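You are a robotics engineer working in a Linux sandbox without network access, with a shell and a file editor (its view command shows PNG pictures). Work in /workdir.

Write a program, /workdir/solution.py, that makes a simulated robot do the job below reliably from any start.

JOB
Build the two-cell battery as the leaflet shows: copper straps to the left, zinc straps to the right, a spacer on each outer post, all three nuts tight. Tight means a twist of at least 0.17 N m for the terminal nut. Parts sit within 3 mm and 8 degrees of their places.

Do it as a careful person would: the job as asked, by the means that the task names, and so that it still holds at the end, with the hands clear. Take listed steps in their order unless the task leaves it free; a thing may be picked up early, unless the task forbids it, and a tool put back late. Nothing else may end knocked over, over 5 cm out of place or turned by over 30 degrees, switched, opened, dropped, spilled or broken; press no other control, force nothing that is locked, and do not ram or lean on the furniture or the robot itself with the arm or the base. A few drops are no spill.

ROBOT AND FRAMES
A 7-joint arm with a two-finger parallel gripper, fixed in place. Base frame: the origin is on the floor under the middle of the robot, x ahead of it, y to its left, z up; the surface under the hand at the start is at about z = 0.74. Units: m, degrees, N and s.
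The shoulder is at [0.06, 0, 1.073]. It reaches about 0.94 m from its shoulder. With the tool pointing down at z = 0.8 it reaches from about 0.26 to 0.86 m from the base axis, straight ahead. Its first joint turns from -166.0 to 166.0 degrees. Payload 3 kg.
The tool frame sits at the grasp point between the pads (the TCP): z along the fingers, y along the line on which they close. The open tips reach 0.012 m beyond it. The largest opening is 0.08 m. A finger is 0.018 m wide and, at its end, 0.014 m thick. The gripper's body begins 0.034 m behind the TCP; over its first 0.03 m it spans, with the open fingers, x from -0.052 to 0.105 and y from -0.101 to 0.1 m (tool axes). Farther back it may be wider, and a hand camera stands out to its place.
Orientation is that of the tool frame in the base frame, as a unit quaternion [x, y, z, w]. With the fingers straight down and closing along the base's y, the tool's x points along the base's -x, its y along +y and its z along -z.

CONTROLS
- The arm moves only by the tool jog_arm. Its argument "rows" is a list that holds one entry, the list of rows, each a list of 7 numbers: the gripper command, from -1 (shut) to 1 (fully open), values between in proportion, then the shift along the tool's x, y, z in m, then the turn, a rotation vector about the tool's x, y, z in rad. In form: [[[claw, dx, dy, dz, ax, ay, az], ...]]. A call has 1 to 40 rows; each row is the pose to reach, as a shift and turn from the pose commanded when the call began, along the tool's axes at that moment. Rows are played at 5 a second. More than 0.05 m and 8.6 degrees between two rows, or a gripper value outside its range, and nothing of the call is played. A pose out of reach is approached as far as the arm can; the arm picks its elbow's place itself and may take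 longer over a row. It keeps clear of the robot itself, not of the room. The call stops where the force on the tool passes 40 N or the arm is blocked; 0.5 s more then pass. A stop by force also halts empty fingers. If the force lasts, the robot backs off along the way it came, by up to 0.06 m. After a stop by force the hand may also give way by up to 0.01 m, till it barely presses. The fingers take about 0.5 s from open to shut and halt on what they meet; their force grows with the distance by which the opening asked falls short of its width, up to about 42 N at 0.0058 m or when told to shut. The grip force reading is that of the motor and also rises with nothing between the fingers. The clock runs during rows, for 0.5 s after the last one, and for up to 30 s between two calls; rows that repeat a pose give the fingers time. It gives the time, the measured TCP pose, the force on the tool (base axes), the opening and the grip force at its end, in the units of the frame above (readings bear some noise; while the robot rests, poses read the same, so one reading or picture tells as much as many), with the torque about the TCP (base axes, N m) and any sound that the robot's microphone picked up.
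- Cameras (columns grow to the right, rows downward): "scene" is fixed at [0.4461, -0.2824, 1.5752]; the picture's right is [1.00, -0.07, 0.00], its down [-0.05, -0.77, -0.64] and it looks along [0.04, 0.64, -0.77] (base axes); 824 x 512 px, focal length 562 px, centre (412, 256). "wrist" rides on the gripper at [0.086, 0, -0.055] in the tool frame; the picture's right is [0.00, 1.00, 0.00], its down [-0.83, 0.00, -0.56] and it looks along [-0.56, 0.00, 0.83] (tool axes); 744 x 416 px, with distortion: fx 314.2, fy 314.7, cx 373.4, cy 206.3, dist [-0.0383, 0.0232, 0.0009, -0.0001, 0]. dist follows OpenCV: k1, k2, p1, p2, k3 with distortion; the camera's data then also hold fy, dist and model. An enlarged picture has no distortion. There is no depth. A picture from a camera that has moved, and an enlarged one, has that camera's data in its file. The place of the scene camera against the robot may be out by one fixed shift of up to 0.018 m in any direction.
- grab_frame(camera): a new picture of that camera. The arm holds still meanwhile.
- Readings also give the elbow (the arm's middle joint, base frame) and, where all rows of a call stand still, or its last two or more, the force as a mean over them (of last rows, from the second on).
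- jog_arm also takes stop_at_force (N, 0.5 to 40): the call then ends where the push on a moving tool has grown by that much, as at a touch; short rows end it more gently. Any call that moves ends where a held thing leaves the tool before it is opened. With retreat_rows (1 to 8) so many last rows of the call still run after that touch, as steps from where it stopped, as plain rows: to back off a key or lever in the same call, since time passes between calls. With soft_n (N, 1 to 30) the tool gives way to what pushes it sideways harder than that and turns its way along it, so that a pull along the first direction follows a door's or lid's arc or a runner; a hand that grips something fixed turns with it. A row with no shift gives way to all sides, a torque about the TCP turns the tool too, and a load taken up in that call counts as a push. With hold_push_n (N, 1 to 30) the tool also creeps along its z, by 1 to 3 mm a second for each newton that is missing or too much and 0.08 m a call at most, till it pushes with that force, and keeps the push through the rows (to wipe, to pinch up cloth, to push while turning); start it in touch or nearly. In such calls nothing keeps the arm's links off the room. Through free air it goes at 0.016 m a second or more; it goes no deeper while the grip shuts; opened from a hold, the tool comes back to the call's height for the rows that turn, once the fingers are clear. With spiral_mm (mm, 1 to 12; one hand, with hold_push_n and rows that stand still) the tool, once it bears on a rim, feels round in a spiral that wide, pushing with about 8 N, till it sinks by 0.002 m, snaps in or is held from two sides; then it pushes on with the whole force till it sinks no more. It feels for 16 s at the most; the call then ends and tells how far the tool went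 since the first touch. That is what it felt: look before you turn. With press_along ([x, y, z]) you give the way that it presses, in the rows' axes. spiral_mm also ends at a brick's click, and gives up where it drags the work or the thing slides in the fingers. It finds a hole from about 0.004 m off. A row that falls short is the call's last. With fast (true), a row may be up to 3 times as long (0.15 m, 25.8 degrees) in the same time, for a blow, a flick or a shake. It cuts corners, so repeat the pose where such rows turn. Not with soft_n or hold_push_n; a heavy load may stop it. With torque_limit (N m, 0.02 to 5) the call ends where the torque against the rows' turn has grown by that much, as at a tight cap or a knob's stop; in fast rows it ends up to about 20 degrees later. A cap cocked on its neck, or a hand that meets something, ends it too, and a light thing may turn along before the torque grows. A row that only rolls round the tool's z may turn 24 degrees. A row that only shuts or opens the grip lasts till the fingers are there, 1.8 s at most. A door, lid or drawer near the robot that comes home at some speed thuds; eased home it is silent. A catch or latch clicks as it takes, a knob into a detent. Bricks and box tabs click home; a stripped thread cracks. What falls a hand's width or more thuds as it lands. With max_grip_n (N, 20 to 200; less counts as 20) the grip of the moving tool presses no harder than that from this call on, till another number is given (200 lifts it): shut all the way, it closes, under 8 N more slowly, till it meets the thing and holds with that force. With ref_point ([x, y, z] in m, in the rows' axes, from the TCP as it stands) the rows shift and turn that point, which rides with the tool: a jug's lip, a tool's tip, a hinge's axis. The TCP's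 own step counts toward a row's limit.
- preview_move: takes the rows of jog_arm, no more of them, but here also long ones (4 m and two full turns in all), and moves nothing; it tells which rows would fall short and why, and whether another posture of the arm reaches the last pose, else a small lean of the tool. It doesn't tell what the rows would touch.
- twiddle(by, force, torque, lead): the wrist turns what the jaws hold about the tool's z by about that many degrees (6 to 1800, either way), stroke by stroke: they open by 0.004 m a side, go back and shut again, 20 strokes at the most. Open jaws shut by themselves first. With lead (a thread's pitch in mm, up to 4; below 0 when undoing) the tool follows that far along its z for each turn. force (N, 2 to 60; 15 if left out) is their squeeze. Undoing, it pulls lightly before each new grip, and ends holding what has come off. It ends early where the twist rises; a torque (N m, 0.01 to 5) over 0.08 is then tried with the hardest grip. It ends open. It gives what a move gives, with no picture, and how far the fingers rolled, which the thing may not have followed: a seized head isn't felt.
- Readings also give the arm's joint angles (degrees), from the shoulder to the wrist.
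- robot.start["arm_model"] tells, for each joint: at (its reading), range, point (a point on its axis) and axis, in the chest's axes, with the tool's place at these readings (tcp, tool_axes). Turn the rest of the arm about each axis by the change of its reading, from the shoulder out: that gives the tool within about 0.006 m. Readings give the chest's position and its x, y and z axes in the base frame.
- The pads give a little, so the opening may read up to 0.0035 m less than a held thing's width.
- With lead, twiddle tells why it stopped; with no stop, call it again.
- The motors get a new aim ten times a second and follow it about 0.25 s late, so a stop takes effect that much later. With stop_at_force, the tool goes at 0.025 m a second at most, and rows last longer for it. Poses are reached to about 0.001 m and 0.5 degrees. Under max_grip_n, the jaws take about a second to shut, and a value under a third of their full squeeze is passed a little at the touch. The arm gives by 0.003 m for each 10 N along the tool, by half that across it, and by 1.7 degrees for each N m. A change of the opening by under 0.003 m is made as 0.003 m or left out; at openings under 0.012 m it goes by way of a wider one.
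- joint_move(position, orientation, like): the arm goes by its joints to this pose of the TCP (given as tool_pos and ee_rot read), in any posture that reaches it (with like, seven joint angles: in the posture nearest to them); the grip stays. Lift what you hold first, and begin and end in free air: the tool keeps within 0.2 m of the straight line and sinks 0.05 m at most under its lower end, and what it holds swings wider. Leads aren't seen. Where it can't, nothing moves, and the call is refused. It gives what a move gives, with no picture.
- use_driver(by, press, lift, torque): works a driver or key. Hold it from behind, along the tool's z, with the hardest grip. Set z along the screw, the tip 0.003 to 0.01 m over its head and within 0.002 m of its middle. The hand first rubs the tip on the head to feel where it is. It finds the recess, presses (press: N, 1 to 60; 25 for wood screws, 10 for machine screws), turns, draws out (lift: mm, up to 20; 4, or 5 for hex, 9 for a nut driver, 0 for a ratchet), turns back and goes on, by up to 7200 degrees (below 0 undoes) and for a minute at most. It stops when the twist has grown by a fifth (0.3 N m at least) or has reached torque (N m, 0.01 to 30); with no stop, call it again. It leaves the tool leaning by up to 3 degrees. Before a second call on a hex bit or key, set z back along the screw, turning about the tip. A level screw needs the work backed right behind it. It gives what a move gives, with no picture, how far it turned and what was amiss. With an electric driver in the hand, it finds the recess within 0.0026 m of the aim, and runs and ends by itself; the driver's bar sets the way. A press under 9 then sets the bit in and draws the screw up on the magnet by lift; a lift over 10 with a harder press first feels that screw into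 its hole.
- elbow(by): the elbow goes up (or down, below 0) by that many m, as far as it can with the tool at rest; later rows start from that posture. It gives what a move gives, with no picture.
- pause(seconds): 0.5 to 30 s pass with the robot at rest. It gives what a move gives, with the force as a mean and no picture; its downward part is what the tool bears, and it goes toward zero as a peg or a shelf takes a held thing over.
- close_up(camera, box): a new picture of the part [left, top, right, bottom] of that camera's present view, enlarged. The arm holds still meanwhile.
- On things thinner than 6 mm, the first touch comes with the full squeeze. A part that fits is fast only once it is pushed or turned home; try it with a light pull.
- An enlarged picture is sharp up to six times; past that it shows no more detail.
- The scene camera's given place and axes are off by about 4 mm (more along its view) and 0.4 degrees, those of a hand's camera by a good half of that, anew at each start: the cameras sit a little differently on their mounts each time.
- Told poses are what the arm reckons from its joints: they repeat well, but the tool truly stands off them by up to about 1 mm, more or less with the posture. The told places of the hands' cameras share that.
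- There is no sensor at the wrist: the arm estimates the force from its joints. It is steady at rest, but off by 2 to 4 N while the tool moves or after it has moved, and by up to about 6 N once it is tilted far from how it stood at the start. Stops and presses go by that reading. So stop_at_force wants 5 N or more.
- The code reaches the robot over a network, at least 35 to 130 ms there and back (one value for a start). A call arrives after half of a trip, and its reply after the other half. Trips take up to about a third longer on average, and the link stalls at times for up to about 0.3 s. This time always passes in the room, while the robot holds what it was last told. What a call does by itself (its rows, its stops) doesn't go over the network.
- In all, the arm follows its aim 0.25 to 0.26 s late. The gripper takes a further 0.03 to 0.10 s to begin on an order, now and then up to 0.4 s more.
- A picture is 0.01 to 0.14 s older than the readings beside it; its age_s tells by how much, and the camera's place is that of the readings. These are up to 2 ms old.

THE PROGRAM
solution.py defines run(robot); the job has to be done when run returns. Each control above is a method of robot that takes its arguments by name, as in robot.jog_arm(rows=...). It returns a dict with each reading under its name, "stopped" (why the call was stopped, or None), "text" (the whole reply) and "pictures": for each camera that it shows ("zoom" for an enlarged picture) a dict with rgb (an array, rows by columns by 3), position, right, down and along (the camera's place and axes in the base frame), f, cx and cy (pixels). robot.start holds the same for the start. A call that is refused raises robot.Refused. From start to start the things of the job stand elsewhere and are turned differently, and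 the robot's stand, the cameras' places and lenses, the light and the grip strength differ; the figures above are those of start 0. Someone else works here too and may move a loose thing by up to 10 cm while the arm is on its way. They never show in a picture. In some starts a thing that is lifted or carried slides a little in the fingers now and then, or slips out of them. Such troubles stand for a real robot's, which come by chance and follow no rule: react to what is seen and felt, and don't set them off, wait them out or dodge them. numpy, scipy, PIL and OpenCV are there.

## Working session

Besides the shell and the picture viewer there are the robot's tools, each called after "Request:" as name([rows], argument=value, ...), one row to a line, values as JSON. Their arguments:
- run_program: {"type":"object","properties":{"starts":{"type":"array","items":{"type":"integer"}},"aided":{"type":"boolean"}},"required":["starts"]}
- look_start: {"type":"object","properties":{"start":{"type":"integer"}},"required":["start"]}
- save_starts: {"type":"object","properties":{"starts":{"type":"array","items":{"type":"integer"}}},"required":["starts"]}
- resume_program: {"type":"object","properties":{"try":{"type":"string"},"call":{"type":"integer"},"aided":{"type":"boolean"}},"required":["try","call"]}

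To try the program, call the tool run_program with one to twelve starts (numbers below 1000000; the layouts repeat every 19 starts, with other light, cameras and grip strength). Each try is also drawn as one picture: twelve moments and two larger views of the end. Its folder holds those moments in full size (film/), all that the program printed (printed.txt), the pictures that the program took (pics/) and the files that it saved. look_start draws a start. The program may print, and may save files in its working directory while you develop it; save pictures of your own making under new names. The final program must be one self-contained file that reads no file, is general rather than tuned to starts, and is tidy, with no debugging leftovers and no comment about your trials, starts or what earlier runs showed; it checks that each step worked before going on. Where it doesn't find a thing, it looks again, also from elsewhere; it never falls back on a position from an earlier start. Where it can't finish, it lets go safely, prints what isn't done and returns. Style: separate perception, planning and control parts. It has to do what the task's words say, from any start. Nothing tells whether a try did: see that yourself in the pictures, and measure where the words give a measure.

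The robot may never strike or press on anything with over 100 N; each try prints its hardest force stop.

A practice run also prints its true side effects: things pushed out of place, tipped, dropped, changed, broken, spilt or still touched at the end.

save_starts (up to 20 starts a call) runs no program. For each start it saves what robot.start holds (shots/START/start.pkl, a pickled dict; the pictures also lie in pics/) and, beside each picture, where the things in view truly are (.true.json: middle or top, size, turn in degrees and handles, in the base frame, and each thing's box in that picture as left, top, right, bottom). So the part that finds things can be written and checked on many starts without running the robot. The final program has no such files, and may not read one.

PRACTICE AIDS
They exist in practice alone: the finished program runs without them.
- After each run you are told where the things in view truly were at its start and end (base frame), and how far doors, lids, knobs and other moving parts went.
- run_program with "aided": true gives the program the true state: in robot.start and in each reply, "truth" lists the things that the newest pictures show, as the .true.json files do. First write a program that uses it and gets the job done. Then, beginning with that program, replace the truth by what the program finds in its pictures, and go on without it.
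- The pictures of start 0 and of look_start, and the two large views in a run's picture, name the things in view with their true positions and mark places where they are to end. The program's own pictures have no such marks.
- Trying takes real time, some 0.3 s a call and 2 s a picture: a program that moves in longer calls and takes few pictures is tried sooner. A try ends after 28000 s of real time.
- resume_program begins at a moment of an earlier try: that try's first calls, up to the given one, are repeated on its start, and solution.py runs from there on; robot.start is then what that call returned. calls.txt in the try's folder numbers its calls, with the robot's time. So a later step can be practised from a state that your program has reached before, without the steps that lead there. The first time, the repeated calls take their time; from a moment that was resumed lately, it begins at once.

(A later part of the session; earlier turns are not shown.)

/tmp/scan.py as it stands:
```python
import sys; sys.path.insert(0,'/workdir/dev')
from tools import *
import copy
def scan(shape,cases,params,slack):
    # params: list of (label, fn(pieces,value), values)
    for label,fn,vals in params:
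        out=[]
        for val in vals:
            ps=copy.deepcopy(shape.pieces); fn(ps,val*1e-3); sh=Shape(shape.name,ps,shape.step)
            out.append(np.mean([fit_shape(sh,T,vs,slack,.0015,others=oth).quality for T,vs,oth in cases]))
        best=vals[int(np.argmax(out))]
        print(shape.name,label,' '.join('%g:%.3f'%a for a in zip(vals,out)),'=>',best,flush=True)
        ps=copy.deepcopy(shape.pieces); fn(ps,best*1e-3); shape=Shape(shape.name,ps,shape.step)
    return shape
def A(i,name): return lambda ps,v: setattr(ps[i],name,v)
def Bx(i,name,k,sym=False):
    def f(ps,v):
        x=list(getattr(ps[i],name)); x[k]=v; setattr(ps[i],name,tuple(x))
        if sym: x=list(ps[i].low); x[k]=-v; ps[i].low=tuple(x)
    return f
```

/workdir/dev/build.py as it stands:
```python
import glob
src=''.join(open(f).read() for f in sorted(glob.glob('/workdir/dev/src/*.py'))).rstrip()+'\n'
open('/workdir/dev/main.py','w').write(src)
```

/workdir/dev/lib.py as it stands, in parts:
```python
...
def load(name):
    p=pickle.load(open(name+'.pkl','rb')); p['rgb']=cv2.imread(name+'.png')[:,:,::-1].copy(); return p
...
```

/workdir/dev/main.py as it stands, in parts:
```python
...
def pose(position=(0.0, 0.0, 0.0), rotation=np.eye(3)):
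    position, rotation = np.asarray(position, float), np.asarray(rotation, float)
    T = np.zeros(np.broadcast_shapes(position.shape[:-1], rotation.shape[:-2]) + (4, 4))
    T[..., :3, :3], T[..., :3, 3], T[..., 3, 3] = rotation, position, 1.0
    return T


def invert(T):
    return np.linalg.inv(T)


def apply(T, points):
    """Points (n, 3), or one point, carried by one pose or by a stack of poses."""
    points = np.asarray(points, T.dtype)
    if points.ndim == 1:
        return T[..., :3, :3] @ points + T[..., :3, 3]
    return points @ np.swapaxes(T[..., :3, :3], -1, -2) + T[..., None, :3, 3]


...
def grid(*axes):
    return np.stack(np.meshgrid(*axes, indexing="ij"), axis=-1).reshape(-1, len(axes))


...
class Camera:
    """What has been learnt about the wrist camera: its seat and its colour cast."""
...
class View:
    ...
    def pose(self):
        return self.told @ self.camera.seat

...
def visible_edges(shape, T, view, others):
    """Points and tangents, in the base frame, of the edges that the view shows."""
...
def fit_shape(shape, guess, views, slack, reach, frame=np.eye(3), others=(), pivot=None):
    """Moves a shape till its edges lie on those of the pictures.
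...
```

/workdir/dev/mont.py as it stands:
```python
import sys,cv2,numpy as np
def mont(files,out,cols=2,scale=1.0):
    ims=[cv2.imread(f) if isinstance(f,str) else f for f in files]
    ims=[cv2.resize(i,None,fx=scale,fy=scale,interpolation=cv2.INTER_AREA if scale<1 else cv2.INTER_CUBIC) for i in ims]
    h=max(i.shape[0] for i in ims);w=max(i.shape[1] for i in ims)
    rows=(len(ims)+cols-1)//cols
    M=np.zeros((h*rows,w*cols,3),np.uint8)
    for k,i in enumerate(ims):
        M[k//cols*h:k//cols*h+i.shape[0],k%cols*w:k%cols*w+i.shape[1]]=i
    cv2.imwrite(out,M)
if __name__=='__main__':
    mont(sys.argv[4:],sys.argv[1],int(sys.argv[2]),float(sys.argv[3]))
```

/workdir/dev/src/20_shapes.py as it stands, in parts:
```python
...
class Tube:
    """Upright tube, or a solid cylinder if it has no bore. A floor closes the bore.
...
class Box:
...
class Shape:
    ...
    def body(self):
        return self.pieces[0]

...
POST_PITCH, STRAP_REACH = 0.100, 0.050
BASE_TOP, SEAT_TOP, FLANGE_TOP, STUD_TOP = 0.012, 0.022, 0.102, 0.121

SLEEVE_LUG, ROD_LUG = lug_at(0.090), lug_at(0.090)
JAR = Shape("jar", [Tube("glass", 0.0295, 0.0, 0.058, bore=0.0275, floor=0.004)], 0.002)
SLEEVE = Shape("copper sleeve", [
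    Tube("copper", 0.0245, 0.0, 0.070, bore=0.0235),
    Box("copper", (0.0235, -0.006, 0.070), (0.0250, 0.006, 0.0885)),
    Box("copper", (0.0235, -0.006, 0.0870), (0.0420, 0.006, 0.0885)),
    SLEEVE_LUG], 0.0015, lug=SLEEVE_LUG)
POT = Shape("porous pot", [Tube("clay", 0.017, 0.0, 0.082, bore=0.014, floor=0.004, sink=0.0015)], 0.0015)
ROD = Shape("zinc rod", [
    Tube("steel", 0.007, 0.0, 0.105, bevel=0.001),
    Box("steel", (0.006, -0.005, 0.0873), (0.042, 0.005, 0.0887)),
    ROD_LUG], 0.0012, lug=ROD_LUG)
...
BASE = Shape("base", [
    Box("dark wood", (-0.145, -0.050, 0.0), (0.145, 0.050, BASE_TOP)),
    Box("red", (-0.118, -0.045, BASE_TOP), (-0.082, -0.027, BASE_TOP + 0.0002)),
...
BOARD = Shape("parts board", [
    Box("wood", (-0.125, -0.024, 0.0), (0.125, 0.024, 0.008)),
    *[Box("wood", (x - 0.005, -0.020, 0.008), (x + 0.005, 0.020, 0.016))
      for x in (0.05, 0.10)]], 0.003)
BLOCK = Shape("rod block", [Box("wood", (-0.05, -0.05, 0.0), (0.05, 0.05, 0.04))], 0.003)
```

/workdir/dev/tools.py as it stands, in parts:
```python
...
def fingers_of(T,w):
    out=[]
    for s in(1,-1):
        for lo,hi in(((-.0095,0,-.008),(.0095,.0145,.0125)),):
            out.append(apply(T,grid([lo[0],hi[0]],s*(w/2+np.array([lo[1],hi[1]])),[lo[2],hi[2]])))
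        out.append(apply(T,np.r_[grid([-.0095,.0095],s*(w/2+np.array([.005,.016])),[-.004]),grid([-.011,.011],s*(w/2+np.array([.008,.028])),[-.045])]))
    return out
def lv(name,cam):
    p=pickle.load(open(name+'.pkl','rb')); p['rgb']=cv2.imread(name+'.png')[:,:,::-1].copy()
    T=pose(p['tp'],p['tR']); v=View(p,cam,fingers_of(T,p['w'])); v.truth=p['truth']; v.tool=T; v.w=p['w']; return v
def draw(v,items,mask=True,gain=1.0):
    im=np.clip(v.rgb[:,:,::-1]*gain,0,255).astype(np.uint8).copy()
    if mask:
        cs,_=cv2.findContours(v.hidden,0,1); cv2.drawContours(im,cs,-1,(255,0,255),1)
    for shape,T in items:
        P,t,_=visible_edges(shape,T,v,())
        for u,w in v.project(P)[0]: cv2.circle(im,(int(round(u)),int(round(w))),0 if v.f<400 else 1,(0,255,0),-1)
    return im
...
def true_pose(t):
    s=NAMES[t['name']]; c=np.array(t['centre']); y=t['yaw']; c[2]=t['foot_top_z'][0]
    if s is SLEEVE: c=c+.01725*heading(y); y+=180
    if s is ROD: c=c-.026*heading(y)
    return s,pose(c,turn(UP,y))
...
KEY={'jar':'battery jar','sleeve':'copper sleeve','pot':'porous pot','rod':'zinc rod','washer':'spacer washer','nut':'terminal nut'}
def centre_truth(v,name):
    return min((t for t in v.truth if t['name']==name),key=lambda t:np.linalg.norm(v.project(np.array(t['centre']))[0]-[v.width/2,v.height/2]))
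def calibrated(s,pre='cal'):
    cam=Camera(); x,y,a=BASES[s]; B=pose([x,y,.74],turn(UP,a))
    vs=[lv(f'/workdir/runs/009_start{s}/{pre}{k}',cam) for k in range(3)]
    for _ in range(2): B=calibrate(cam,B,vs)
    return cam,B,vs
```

View /tmp/a.png

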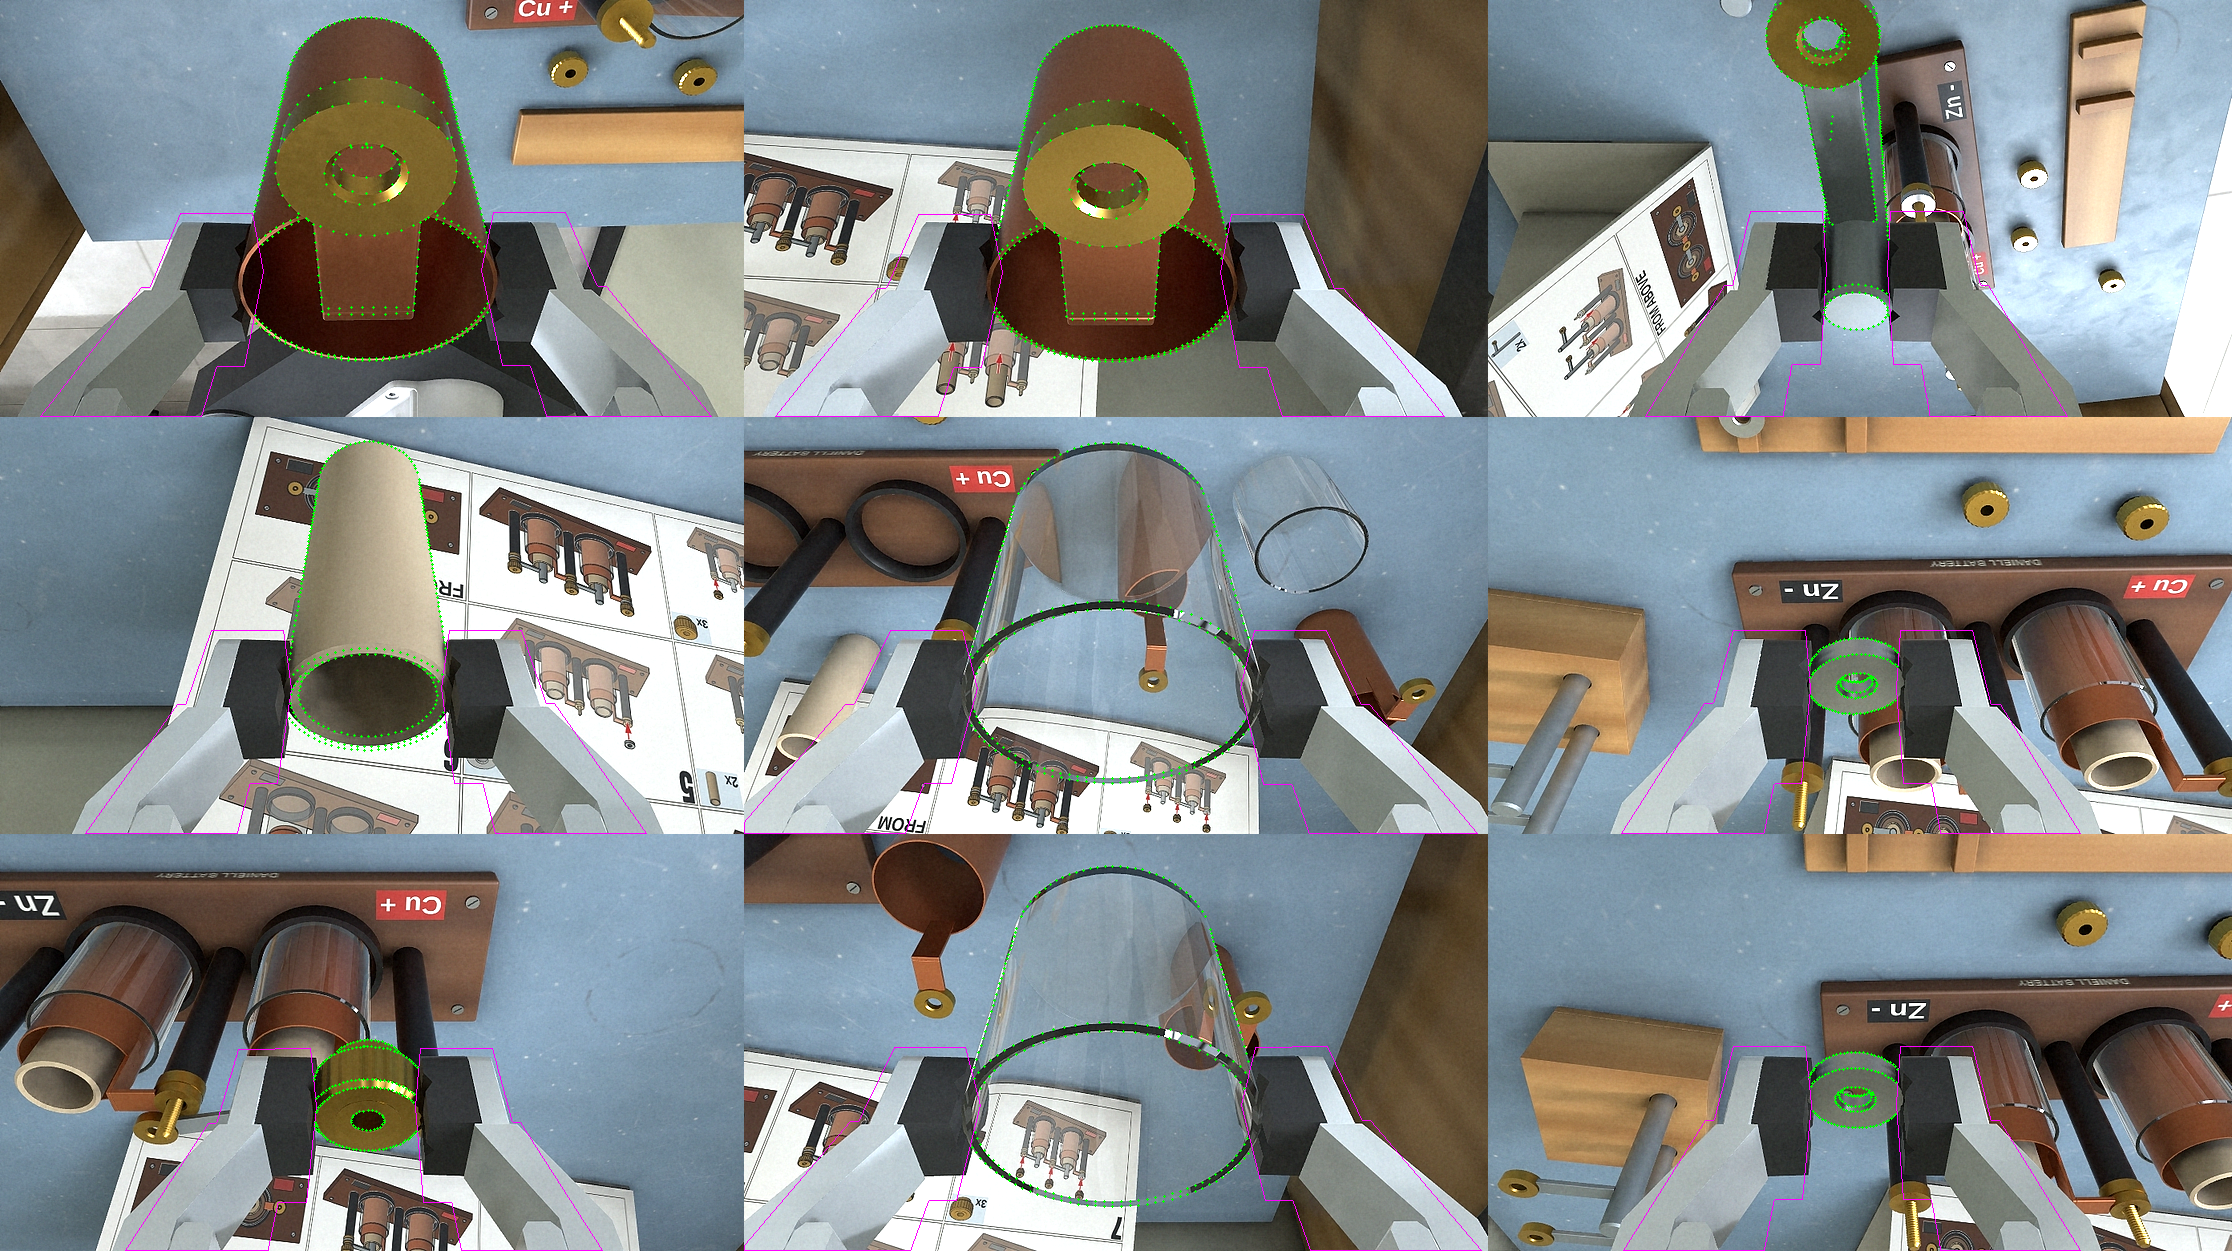

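```bash
cd /workdir; python - <<'E'
p='dev/src/20_shapes.py'; s=open(p).read()
s=s.replace('0.012, 0.022, 0.102','0.012, 0.0226, 0.102')
s=s.replace('''Tube("copper", 0.0245, 0.0, 0.070, bore=0.0235),
    Box("copper", (0.0235, -0.006, 0.070), (0.0250, 0.006, 0.0885)),
    Box("copper", (0.0235, -0.006, 0.0870), (0.0420, 0.006, 0.0885)),''','''Tube("copper", 0.0244, 0.0, 0.070, bore=0.0236),
    Box("copper", (0.0233, -0.006, 0.070), (0.0245, 0.006, 0.0886)),
    Box("copper", (0.0233, -0.006, 0.0873), (0.0420, 0.006, 0.0886)),''')
s=s.replace('(0.006, -0.005, 0.0873), (0.042, 0.005, 0.0887)','(0.006, -0.005, 0.0873), (0.042, 0.005, 0.0886)')
s=s.replace('(-0.145, -0.050, 0.0), (0.145, 0.050, BASE_TOP)','(-0.1446, -0.0496, 0.0), (0.1446, 0.0496, BASE_TOP)')
s=s.replace('Tube("glass", 0.0295, 0.0, 0.058, bore=0.0275','Tube("glass", 0.0294, 0.0, 0.058, bore=0.0276')
open(p,'w').write(s)
p='dev/tools.py'; s=open(p).read()
s=s.replace("grid([-.0095,.0095],s*(w/2+np.array([.005,.016])),[-.004]),grid([-.011,.011],s*(w/2+np.array([.008,.028])),[-.045])","grid([-.0105,.0105],s*(w/2+np.array([.005,.017])),[-.004]),grid([-.012,.012],s*(w/2+np.array([.008,.030])),[-.035])")
open(p,'w').write(s)
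E
cat > /tmp/t7.py <<'E'
exec(open('/tmp/scan.py').read())
C={s:calibrated(s) for s in (1,7,9,14)}
def both(*fs): return lambda ps,v:[f(ps,v) for f in fs]
def pc(part):
    out=[]
    for s in C:
        f=f'runs/009_start{s}/p_{part}_0'
        v=lv(f,C[s][0]); sh,T=true_pose(centre_truth(v,KEY[part]))
        out.append((fit_shape(sh,T,[v],[.004,.004,.0001,.1,.1,4],.008).pose,[v],()))
    return out
def held(n,sh,dz):
    v=lv(f'runs/006_start0/{n}_held',Camera()); T=v.tool@pose([0,0,dz],np.diag([1.,-1,-1]))
    r=fit_shape(sh,T,[v],[.003,.003,.003,2,2,6],.008); return (r.pose,[v],())
sl=[.001,.001,.001,.3,.3,.5]
scan(POT,pc('pot')+[held('pot0',POT,.084),held('pot1',POT,.084)],[('bev',A(0,'bevel'),[0,.3,.6,1,1.5]),('sink',A(0,'sink'),[1.2,1.5,1.8]),('r',A(0,'radius'),[16.8,17,17.2]),('bore',A(0,'bore'),[13.8,14,14.2])],sl)
ims=[]
for name,sh in (('parts board',BOARD),('rod block',BLOCK)):
  cs=[]
  for s in C:
    vs=[lv(f'runs/009_start{s}/sv{k}',C[s][0]) for k in range(6)]
    t=[t for v in vs for t in v.truth if t['name']==name][0]; print(t)
    _,T=true_pose(t)
    r=fit_shape(sh,T,vs,[.003,.003,.0001,.05,.05,1],.008); print((r.pose[:3,3]-T[:3,3])*1e3,r.quality,r.seen)
    cs.append((r.pose,vs[1::3],()))
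    print('  in frame',[np.round(apply(invert(r.pose),true_pose(t)[1][:3,3]),4) for t in lv(f'runs/009_start{s}/over',C[s][0]).truth if t['name']==('zinc rod' if sh is BLOCK else 'spacer washer')])
    v=max(vs,key=lambda v:visible_edges(sh,r.pose,v,())[2]); ims.append(draw(v,[(sh,r.pose)]))
  scan(sh,cs,[('x',Bx(0,'high',0,True),[v+sh.body.high[0]*1e3 for v in(-2,-1,0,1)]),('y',Bx(0,'high',1,True),[v+sh.body.high[1]*1e3 for v in(-2,-1,0,1,2)])],[.001,.001,.0001,.05,.05,.3])
mont(ims,'/tmp/a.png',3,1)
E
python /tmp/t7.py
```

```text
porous pot bev 0:0.706 0.3:0.674 0.6:0.682 1:0.750 1.5:0.812 => 1.5
porous pot sink 1.2:0.794 1.5:0.812 1.8:0.771 => 1.5
porous pot r 16.8:0.797 17:0.812 17.2:0.793 => 17
porous pot bore 13.8:0.801 14:0.812 14.2:0.787 => 14
{'name': 'parts board', 'centre': [0.398, 0.356, 0.748], 'size': [0.25, 0.048, 0.016], 'yaw': -45.0, 'tilt': 0, 'foot_top_z': [0.74, 0.756]}
[-1.3372 -0.1021 -0.0631] 0.7358666231186538 6.0
  in frame [array([0.0511, 0.0003, 0.016 ]), array([0.1013, 0.001 , 0.016 ])]
{'name': 'parts board', 'centre': [0.19, -0.412, 0.748], 'size': [0.25, 0.048, 0.016], 'yaw': -134.0, 'tilt': 0, 'foot_top_z': [0.74, 0.756]}
[ 0.08   -0.1711  0.2133] 0.7250854836061823 5.0070238782625225
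  in frame [array([ 0.0501, -0.0005,  0.0158]), array([ 0.1003, -0.0009,  0.0158])]
{'name': 'parts board', 'centre': [0.514, 0.231, 0.748], 'size': [0.25, 0.048, 0.016], 'yaw': -43.0, 'tilt': 0, 'foot_top_z': [0.74, 0.756]}
[ 0.3855 -0.6767  0.0868] 0.7125859064222211 5.4267901387965125
  in frame [array([0.0495, 0.0001, 0.0159]), array([ 0.0998, -0.0001,  0.0159])]
{'name': 'parts board', 'centre': [0.446, 0.391, 0.748], 'size': [0.25, 0.048, 0.016], 'yaw': -52.0, 'tilt': 0, 'foot_top_z': [0.74, 0.756]}
[0.7951 1.6996 0.0942] 0.6606996275117807 6.0
  in frame [array([ 0.0507, -0.0016,  0.0159]), array([ 0.1005, -0.0015,  0.0159])]
parts board x 123:0.695 124:0.728 125:0.739 126:0.708 => 125.0
parts board y 22:0.544 23:0.709 24:0.739 25:0.559 26:0.536 => 24.0
{'name': 'rod block', 'centre': [0.668, 0.309, 0.76], 'size': [0.1, 0.1, 0.04], 'yaw': -72.0, 'tilt': 0, 'foot_top_z': [0.74, 0.78]}
[-0.7699  0.0269 -0.0221] 0.7507433181207704 4.2025316455696204
  in frame [array([-0.0246, -0.0248,  0.005 ]), array([-0.0246,  0.0267,  0.005 ])]
{'name': 'rod block', 'centre': [0.354, -0.614, 0.76], 'size': [0.1, 0.1, 0.04], 'yaw': -133.0, 'tilt': 0, 'foot_top_z': [0.74, 0.78]}
[ 0.8934 -0.5185  0.1242] 0.8237109062123819 4.30379746835443
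  in frame [array([-0.0252, -0.0266,  0.0049]), array([-0.0242,  0.025 ,  0.0049])]
{'name': 'rod block', 'centre': [0.797, 0.274, 0.76], 'size': [0.1, 0.1, 0.04], 'yaw': -45.0, 'tilt': 0, 'foot_top_z': [0.74, 0.78]}
[ 0.1016  0.6592 -0.051 ] 0.8194069862220509 3.5006075065721163
  in frame [array([-0.0252, -0.0264,  0.0051]), array([-0.0246,  0.0259,  0.0051])]
{'name': 'rod block', 'centre': [0.734, 0.395, 0.76], 'size': [0.1, 0.1, 0.04], 'yaw': -62.0, 'tilt': 0, 'foot_top_z': [0.74, 0.78]}
[0.9597 2.0388 0.048 ] 0.6977011673225904 3.893646066021345
  in frame [array([-0.0241, -0.0281,  0.005 ]), array([-0.0243,  0.0243,  0.0049])]
rod block x 48:0.635 49:0.714 50:0.778 51:0.693 => 50.0
rod block y 48:0.692 49:0.750 50:0.778 51:0.724 52:0.691 => 50.0
```

View /tmp/a.png

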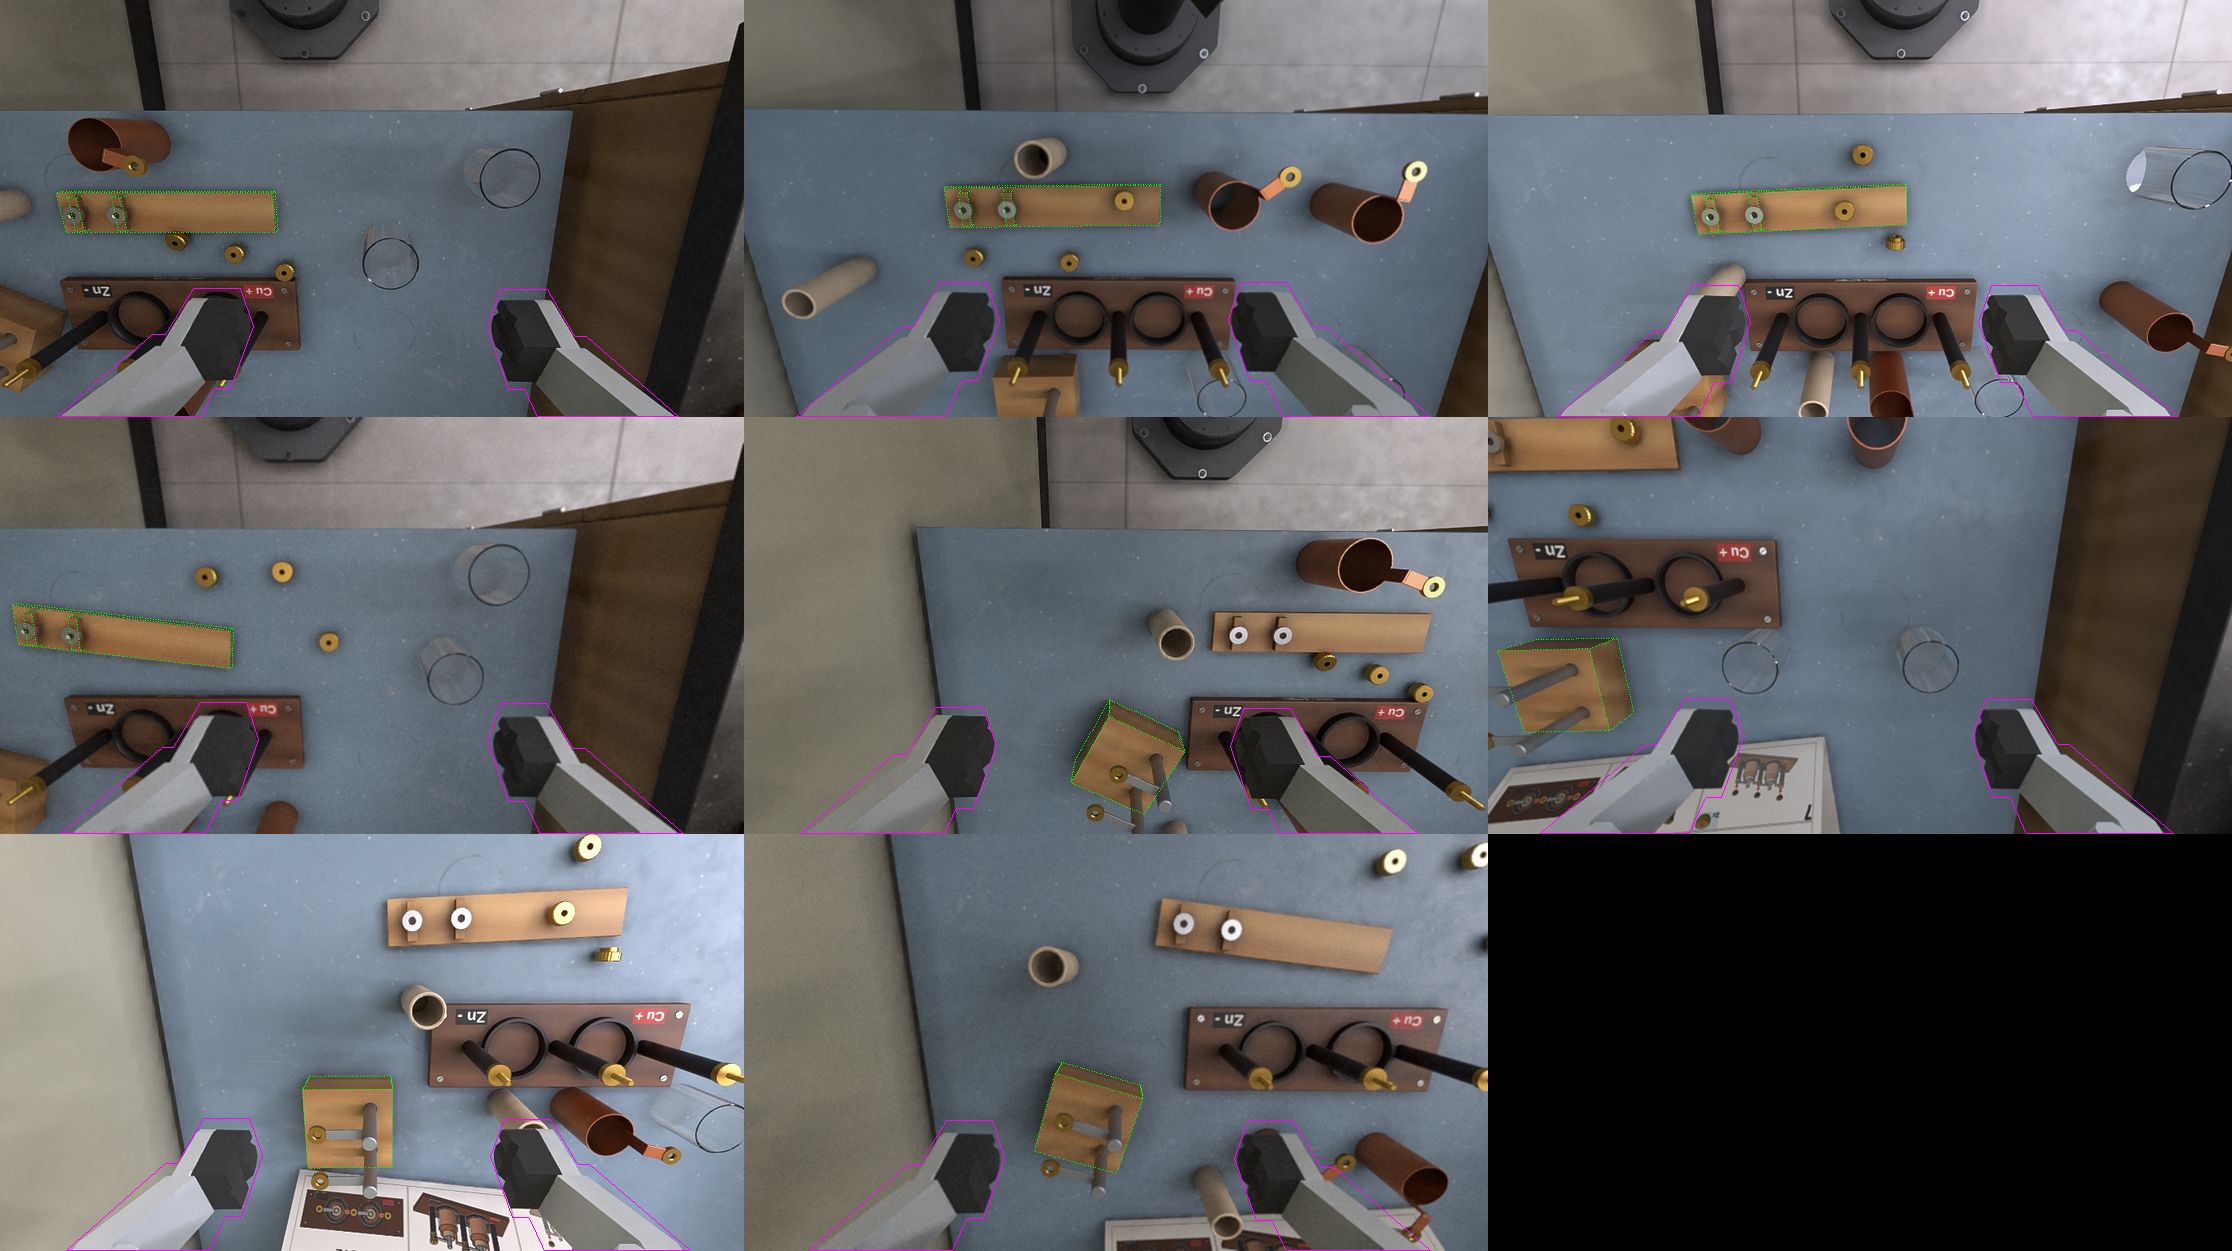

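```bash
cd /workdir; sed -i 's/bore=0.014, floor=0.004, sink=0.0015)\], 0.0015)/bore=0.014, floor=0.004,\n                                bevel=0.0015, sink=0.0015)], 0.0015)/' dev/src/20_shapes.py
python - <<'E'
import pickle,glob,numpy as np
from scipy.spatial.transform import Rotation as R
for s in range(19):
    d=pickle.load(open(f'shots/{s}/start.pkl','rb')); w=d['pictures']['wrist']; Rt=R.from_quat(d['ee_rot']).as_matrix()
    print(s,d['tool_pos'],d['chest position'],np.round(Rt.T@(np.array(w['position'])-d['tool_pos']),4),np.round(Rt.T@w['along'],3),round(w['f'],1),round(w['cx'],1),round(w['cy'],1),d['joint angles'][0],d['joint angles'][6])
print(d['arm_model']); print(d.keys()); print(w.keys())
E
cat runs/007_start0/solution.py; tail -c 1500 runs/007_start0/printed.txt; tail -c 2500 runs/007_start0/log.txt; cat runs/009_start1/solution.py | head -40
```

```text
0 [0.3606, 0.2808, 1.0844] [-0.0001, -0.0001, 1.073] [ 0.0857  0.0006 -0.0545] [-0.561 -0.002  0.828] 314.2 373.4 206.3 42.1 42.6
1 [0.3589, 0.3266, 1.0688] [0.0001, 0.0, 1.073] [ 0.0862 -0.0004 -0.0544] [-0.56   0.002  0.828] 314.2 373.4 206.3 47.5 47.6
2 [0.356, 0.3298, 1.0909] [0.0001, 0.0002, 1.073] [ 0.0854 -0.0006 -0.0542] [-0.562  0.     0.827] 314.2 373.4 206.3 47.9 48.0
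3 [0.3888, 0.2902, 1.0496] [-0.0, -0.0001, 1.0731] [ 0.0855 -0.0008 -0.0544] [-0.563 -0.     0.826] 314.2 373.4 206.3 41.5 41.4
4 [0.2263, 0.4838, 1.0885] [0.0, 0.0, 1.0728] [ 0.0861  0.0001 -0.0545] [-0.562  0.002  0.827] 314.2 373.4 206.3 69.9 70.8
5 [0.2779, 0.486, 1.1289] [0.0, -0.0, 1.073] [ 0.0856  0.0005 -0.0543] [-0.561  0.001  0.828] 314.2 373.4 206.3 65.7 65.9
6 [0.4044, 0.1948, 1.091] [0.0, 0.0, 1.0733] [ 0.0863  0.0004 -0.0543] [-0.564  0.002  0.826] 314.2 373.4 206.3 29.4 29.4
7 [0.4334, -0.1149, 1.1417] [0.0001, -0.0, 1.073] [ 0.0863 -0.0001 -0.0545] [-0.562  0.001  0.827] 314.2 373.4 206.3 -16.0 -16.7
8 [0.3963, 0.1073, 1.1181] [0.0, -0.0, 1.073] [ 0.0849 -0.0004 -0.0542] [-0.563  0.002  0.826] 314.2 373.4 206.3 15.8 16.7
9 [0.4968, 0.0406, 1.1112] [0.0001, -0.0001, 1.073] [ 0.0856 -0.001  -0.0544] [-0.562  0.002  0.827] 314.2 373.4 206.3 4.6 5.1
10 [0.1663, 0.3693, 1.0896] [0.0001, -0.0001, 1.073] [ 0.0858 -0.001  -0.0546] [-0.562  0.001  0.827] 314.2 373.4 206.3 72.6 73.3
11 [0.3886, 0.2228, 1.1177] [-0.0002, -0.0001, 1.0728] [ 0.0856  0.0008 -0.0543] [-0.56   0.001  0.828] 314.2 373.4 206.3 33.1 33.5
12 [-0.0113, 0.4423, 1.1049] [-0.0, 0.0, 1.073] [ 0.0851 -0.0003 -0.0543] [-0.561  0.001  0.828] 314.2 373.4 206.3 49.3 82.8
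13 [0.0332, 0.4656, 1.1389] [-0.0, -0.0002, 1.0729] [ 0.0848 -0.0005 -0.0545] [-0.562 -0.001  0.827] 314.2 373.4 206.3 55.7 83.8
14 [0.4323, 0.3241, 1.1489] [-0.0001, -0.0, 1.0729] [ 0.0855  0.0005 -0.0545] [-0.562  0.     0.827] 314.2 373.4 206.3 39.6 40.8
15 [0.4334, 0.3286, 1.1208] [-0.0001, -0.0001, 1.073] [ 0.0849 -0.0002 -0.054 ] [-0.561 -0.001  0.828] 314.2 373.4 206.3 40.8 41.3
16 [0.4226, 0.0533, 1.0808] [-0.0001, -0.0, 1.0731] [ 0.0851  0.0009 -0.0544] [-0.562  0.001  0.827] 314.2 373.4 206.3 8.1 8.3
17 [0.2335, 0.5078, 1.0839] [-0.0, 0.0001, 1.0731] [ 0.086  -0.0003 -0.0545] [-0.564  0.001  0.826] 314.2 373.4 206.3 70.1 71.1
18 [0.1613, 0.4228, 1.0685] [0.0, -0.0, 1.073] [ 0.0862  0.     -0.0543] [-0.562 -0.     0.827] 314.2 373.4 206.3 75.3 76.2
{'at': [75.27, -19.29, 1.17, 139.68, 0.4, 59.59, 76.17], 'range': [[-164.0, 164.0], [-99.0, 99.0], [-164.0, 164.0], [6.0, 174.0], [-164.0, 164.0], [-33.0, 179.0], [-209.0, 119.0]], 'point': [[0.06, 0.0, 0.0], [0.06, 0.0, 0.0], [0.0335, -0.101, 0.2983], [0.0516, -0.0253, 0.3255], [0.1402, 0.337, 0.2024], [0.1402, 0.337, 0.2024], [0.1614, 0.4225, 0.0954]], 'axis': [[0.0, 0.0, 1.0], [-0.9672, 0.2542, 0.0], [-0.084, -0.3195, 0.9438], [-0.9719, 0.2355, -0.0068], [0.2064, 0.8375, -0.5059], [-0.971, 0.2389, -0.0007], [0.0008, 0.0002, -1.0]], 'slides': [False, False, False, False, False, False, False], 'tcp': [0.1614, 0.4225, -0.0046], 'tool_axes': [[-1.0, -0.0002, -0.0008], [-0.0002, 1.0, 0.0002], [0.0008, 0.0002, -1.0]]}
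dict_keys(['stopped', 'text', 't', 'tool_pos', 'ee_rot', 'wrist_force', 'moment', 'width', 'grip_force', 'joint angles', 'elbow', 'chest position', 'chest axes', 'pictures', 'arm_model'])
dict_keys(['position', 'right', 'down', 'along', 'f', 'cx', 'cy', 'fy', 'dist', 'model', 'age_s', 'rgb'])
import sys; sys.path.insert(0,'/workdir/dev')
from lib import *
def run(robot):
    sys.stdout=open('log.txt','w',buffering=1)
    a=Arm(robot); a.g=-1
    C=np.array([.56364,.31096,0])
    def show(r):
        a.take(r); print({k:v for k,v in r.items() if k not in('text','pictures','truth','joint angles','elbow','chest position','chest axes',"joints allow a turn about the tool's z of")})
    def nut(n): print([t for t in a.pic(n,[250,200,500,416])['truth'] if t['name']=='terminal nut' and t['centre'][2]>.8])
    nut('n0')
    show(robot.jog_arm(rows=[[[-1,0,0,0,0,0,0]]*10],hold_push_n=6,spiral_mm=3))
    nut('n1')
    show(robot.twiddle(by=360,force=15,lead=1.0,torque=0.2))
    nut('n2')
    for i in range(3):
        show(robot.twiddle(by=1800,force=15,lead=1.0,torque=0.2))
        nut(f'n{3+i}')
        if 'twist' in a.r['text']: break
    a.g=claw(.04); a.go(a.p+[0,0,.1])
    # hand shape: side views for the scene camera
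    S=robot.start.get('pictures',{}).get('scene')
    cam=np.array([0.4461,-0.2824,1.5752]); P=np.array([.62,.15,1.10]); d=P-cam; d/=np.linalg.norm(d)
    robot.start.setdefault('pictures',{})['scene']=robot.grab_frame(camera='scene')['pictures']['scene']
    y=d; x=np.cross(y,[0,0,-1]); x/=np.linalg.norm(x); z=np.cross(x,y)
    if x[0]>0: x,y=-x,-y
    a.g=1; a.go(P,down(0)); a.go(P,np.c_[x,y,z]); a.zoom('h0',P-z*.07,.11,'scene')
    a.go(P,down(0)); 
    x=-d; y=np.cross([0,0,-1],x); y/=np.linalg.norm(y); z=np.cross(x,y)
    a.go(P,down(75)); a.go(P,np.c_[x,y,z]); a.zoom('h1',P-z*.07,.11,'scene')
    a.go(P,down(75));a.go(P,down(-20)); a.go(P,np.c_[-x,-y,z]); a.zoom('h2',P-z*.07,.11,'scene')
'mean force': [-0.23, 1.06, -0.54], 'moment': [-0.14, -0.1, 0.06], 'width': 0.0348, 'grip_force': 0.0, 'fingers rolled': 1050.0, 'strokes': 7}
[{'name': 'terminal nut', 'centre': [0.564, 0.31, 0.859], 'size': [0.023, 0.023, 0.014], 'yaw': -168.0, 'tilt': 0, 'foot_top_z': [0.852, 0.866]}]
{'stopped': 'the twist at the wrist rose to the torque asked for', 't': 423.4, 'tool_pos': [0.5643, 0.3105, 0.8642], 'ee_rot': [-0.672, 0.74, -0.002, -0.003], 'wrist_force': [0.3, 1.7, -1.1], 'mean force': [0.38, 1.47, -1.08], 'moment': [-0.1, -0.03, -0.05], 'width': 0.0343, 'grip_force': 0.1, 'fingers rolled': 760.0, 'strokes': 7}
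[{'name': 'terminal nut', 'centre': [0.564, 0.31, 0.857], 'size': [0.023, 0.023, 0.014], 'yaw': 165.0, 'tilt': 0, 'foot_top_z': [0.85, 0.864]}]
go t=424.9 [0.5643 0.3105 0.9642] err mm [-1.  -0.2 -0.1] ang 0.16 F [-0.3, 1.7, -1.8] w 0.0403 0.1 j [29.1, 14.4, 2.7, 116.2, -1.4, 49.7, -51.9] None ["joints allow a turn about the tool's z of"] []
go t=428.0 [0.62 0.15 1.1 ] err mm [0.7 0.2 0.5] ang 0.36 F [-0.4, 1.1, -0.6] w 0.0799 0.0 j [23.2, 4.6, -8.5, 108.4, 0.8, 67.1, 14.1] None ["joints allow a turn about the tool's z of"] []
go t=430.2 [0.62 0.15 1.1 ] err mm [0.5 0.2 0.1] ang 0.40 F [0.2, 1.6, -3.1] w 0.0799 0.1 j [33.4, 26.6, -9.5, 80.2, -27.1, 107.0, 45.8] None ["joints allow a turn about the tool's z of"] []
go t=432.4 [0.62 0.15 1.1 ] err mm [ 0.6 -0.4 -0.6] ang 0.28 F [-0.7, 1.5, 0.2] w 0.0799 0.0 j [21.8, 4.6, -7.1, 108.5, 0.6, 67.2, 14.4] None ["joints allow a turn about the tool's z of"] []
go t=435.3 [0.62 0.15 1.1 ] err mm [0.  0.3 0.2] ang 0.26 F [-0.6, 0.9, -0.6] w 0.0799 0.0 j [18.8, 4.4, -4.0, 108.6, 0.5, 67.1, -60.3] None ["joints allow a turn about the tool's z of"] []
go t=437.3 [0.62 0.15 1.1 ] err mm [-0.5  0.4  0.3] ang 0.25 F [-0.3, 1.0, -2.7] w 0.0799 0.0 j [32.0, 26.2, -7.5, 80.6, -27.7, 107.1, -43.8] None ["joints allow a turn about the tool's z of"] []
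go t=439.4 [0.62 0.15 1.1 ] err mm [ 0.2 -0.3  0. ] ang 0.34 F [-0.9, 1.2, -0.1] w 0.0799 0.1 j [20.7, 4.3, -5.9, 108.8, 0.5, 66.8, -60.7] None ["joints allow a turn about the tool's z of"] []
go t=442.6 [0.62 0.15 1.1 ] err mm [0.1 0.1 0.1] ang 0.30 F [0.5, 1.3, -1.6] w 0.0799 0.1 j [22.5, 4.4, -7.7, 108.8, 0.8, 66.8, 34.8] None ["joints allow a turn about the tool's z of"] []
go t=446.1 [0.62 0.15 1.1 ] err mm [-0.2  0.4 -0.5] ang 0.31 F [0.0, 1.3, -2.1] w 0.0799 0.1 j [69.3, 40.8, -61.4, 81.8, -4.0, 101.3, 118.7] None ["joints allow a turn about the tool's z of"] []
import sys,time; sys.path.insert(0,'/workdir/dev')
from lib import *
def D(a): return np.array([np.cos(np.radians(a)),np.sin(np.radians(a)),0])
Z=np.array([0,0,1.])
def table(pics):
    X,Y=np.meshgrid(np.arange(-1.3,1.4,.005),np.arange(-1.3,1.3,.005)); P=np.dstack([X,Y,0*X+.74]); M=np.zeros(X.shape,np.uint8)
    for p in pics:
        f=cv2.GaussianBlur(p['rgb'].astype(np.float32),(0,0),1.5); m=((f[...,2]-f[...,0])/(f[...,2]+f[...,0]+30)>.075).astype(np.uint8)
        q={k:v for k,v in p.items() if k!='dist'}
        uv=proj(q,P).astype(np.float32); M|=cv2.remap(m,uv[...,0],uv[...,1],0)*(((P-p['position'])@p['along'])>.05)
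    M=cv2.morphologyEx(M,cv2.MORPH_OPEN,np.ones((7,7)))
    n,l,st,ce=cv2.connectedComponentsWithStats(M); k=1+st[1:,4].argmax()
    c,(w,h),ang=cv2.minAreaRect(P[l==k][:,:2].astype(np.float32))
    az=np.degrees(np.arctan2(c[1],c[0]-.06)); k=np.round((az-ang)/90)
    if k%2: w,h=h,w
    return np.array([*c,0]),ang+90*k,w,h
def run(robot):
    sys.stdout=open('log.txt','w',buffering=1); print(time.time())
    a=Arm(robot); pics=list(robot.start['pictures'].values())
    c,ang,dep,wid=table(pics); print(c,ang,dep,wid)
    az=np.degrees(np.arctan2(c[1],c[0]-.06))
    a.go([.06,0,1.25]+D(az)*.42,down(az,-8)); pics.append(a.pic('over',[0,0,744,416]))
    c,ang,dep,wid=table(pics); print(c,ang,dep,wid,time.time())
    F=c-D(ang)*dep/2; T={}
    for k,(s,f) in enumerate([(-.24,.08),(0,.08),(.24,.08),(.24,.27),(0,.27),(-.24,.27)]):
        P=F+D(ang)*f+D(ang-90)*s; r=np.hypot(P[0]-.06,P[1]); P=[.06,0,0]+(P-[.06,0,0])*min(1,.66/r)
        a.go(P+Z*1.02,down(ang,-20)); p=a.pic(f'sv{k}',[0,0,744,416])
        T.update({(t['name'],tuple(t['centre'])):t for t in p['truth']})
    print(time.time())
    B=F+D(ang)*.25
    p=load('sv1'); f=p['rgb'].astype(float); red=cv2.GaussianBlur(((f[...,0]>2.2*f[...,1])&(f[...,2]>.85*f[...,1])&(f[...,0]>60)).astype(np.float32),(0,0),4); v,u=np.unravel_index(red.argmax(),red.shape)
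    B=onz(p,(u,v),.752)+D(ang-90)*.098+D(ang)*.035; B[2]=0; print(B)
    for k,d in enumerate((-90,0,90)):
        a.go(B+Z*.97,down(ang+d)); a.pic(f'cal{k}',[0,0,744,416]); a.zoom(f'calz{k}',B+Z*.80,.07)
    seen=set()
    for (n,cc),t in sorted(T.items(),key=lambda kv:-np.arctan2(kv[0][1][1],kv[0][1][0])):
        if n not in('battery jar','copper sleeve','porous pot','zinc rod','spacer washer','terminal nut'): continue
        if n in seen and not t['tilt']: continue
        seen.add(n); P=np.array(cc); top=t['foot_top_z'][1]; az=np.degrees(np.arctan2(P[1],P[0]-.06)); r=np.hypot(P[0]-.06,P[1])
        Q=np.array([.06,0,max(.92,top+.09)])+D(az)*min(r,.77)
```

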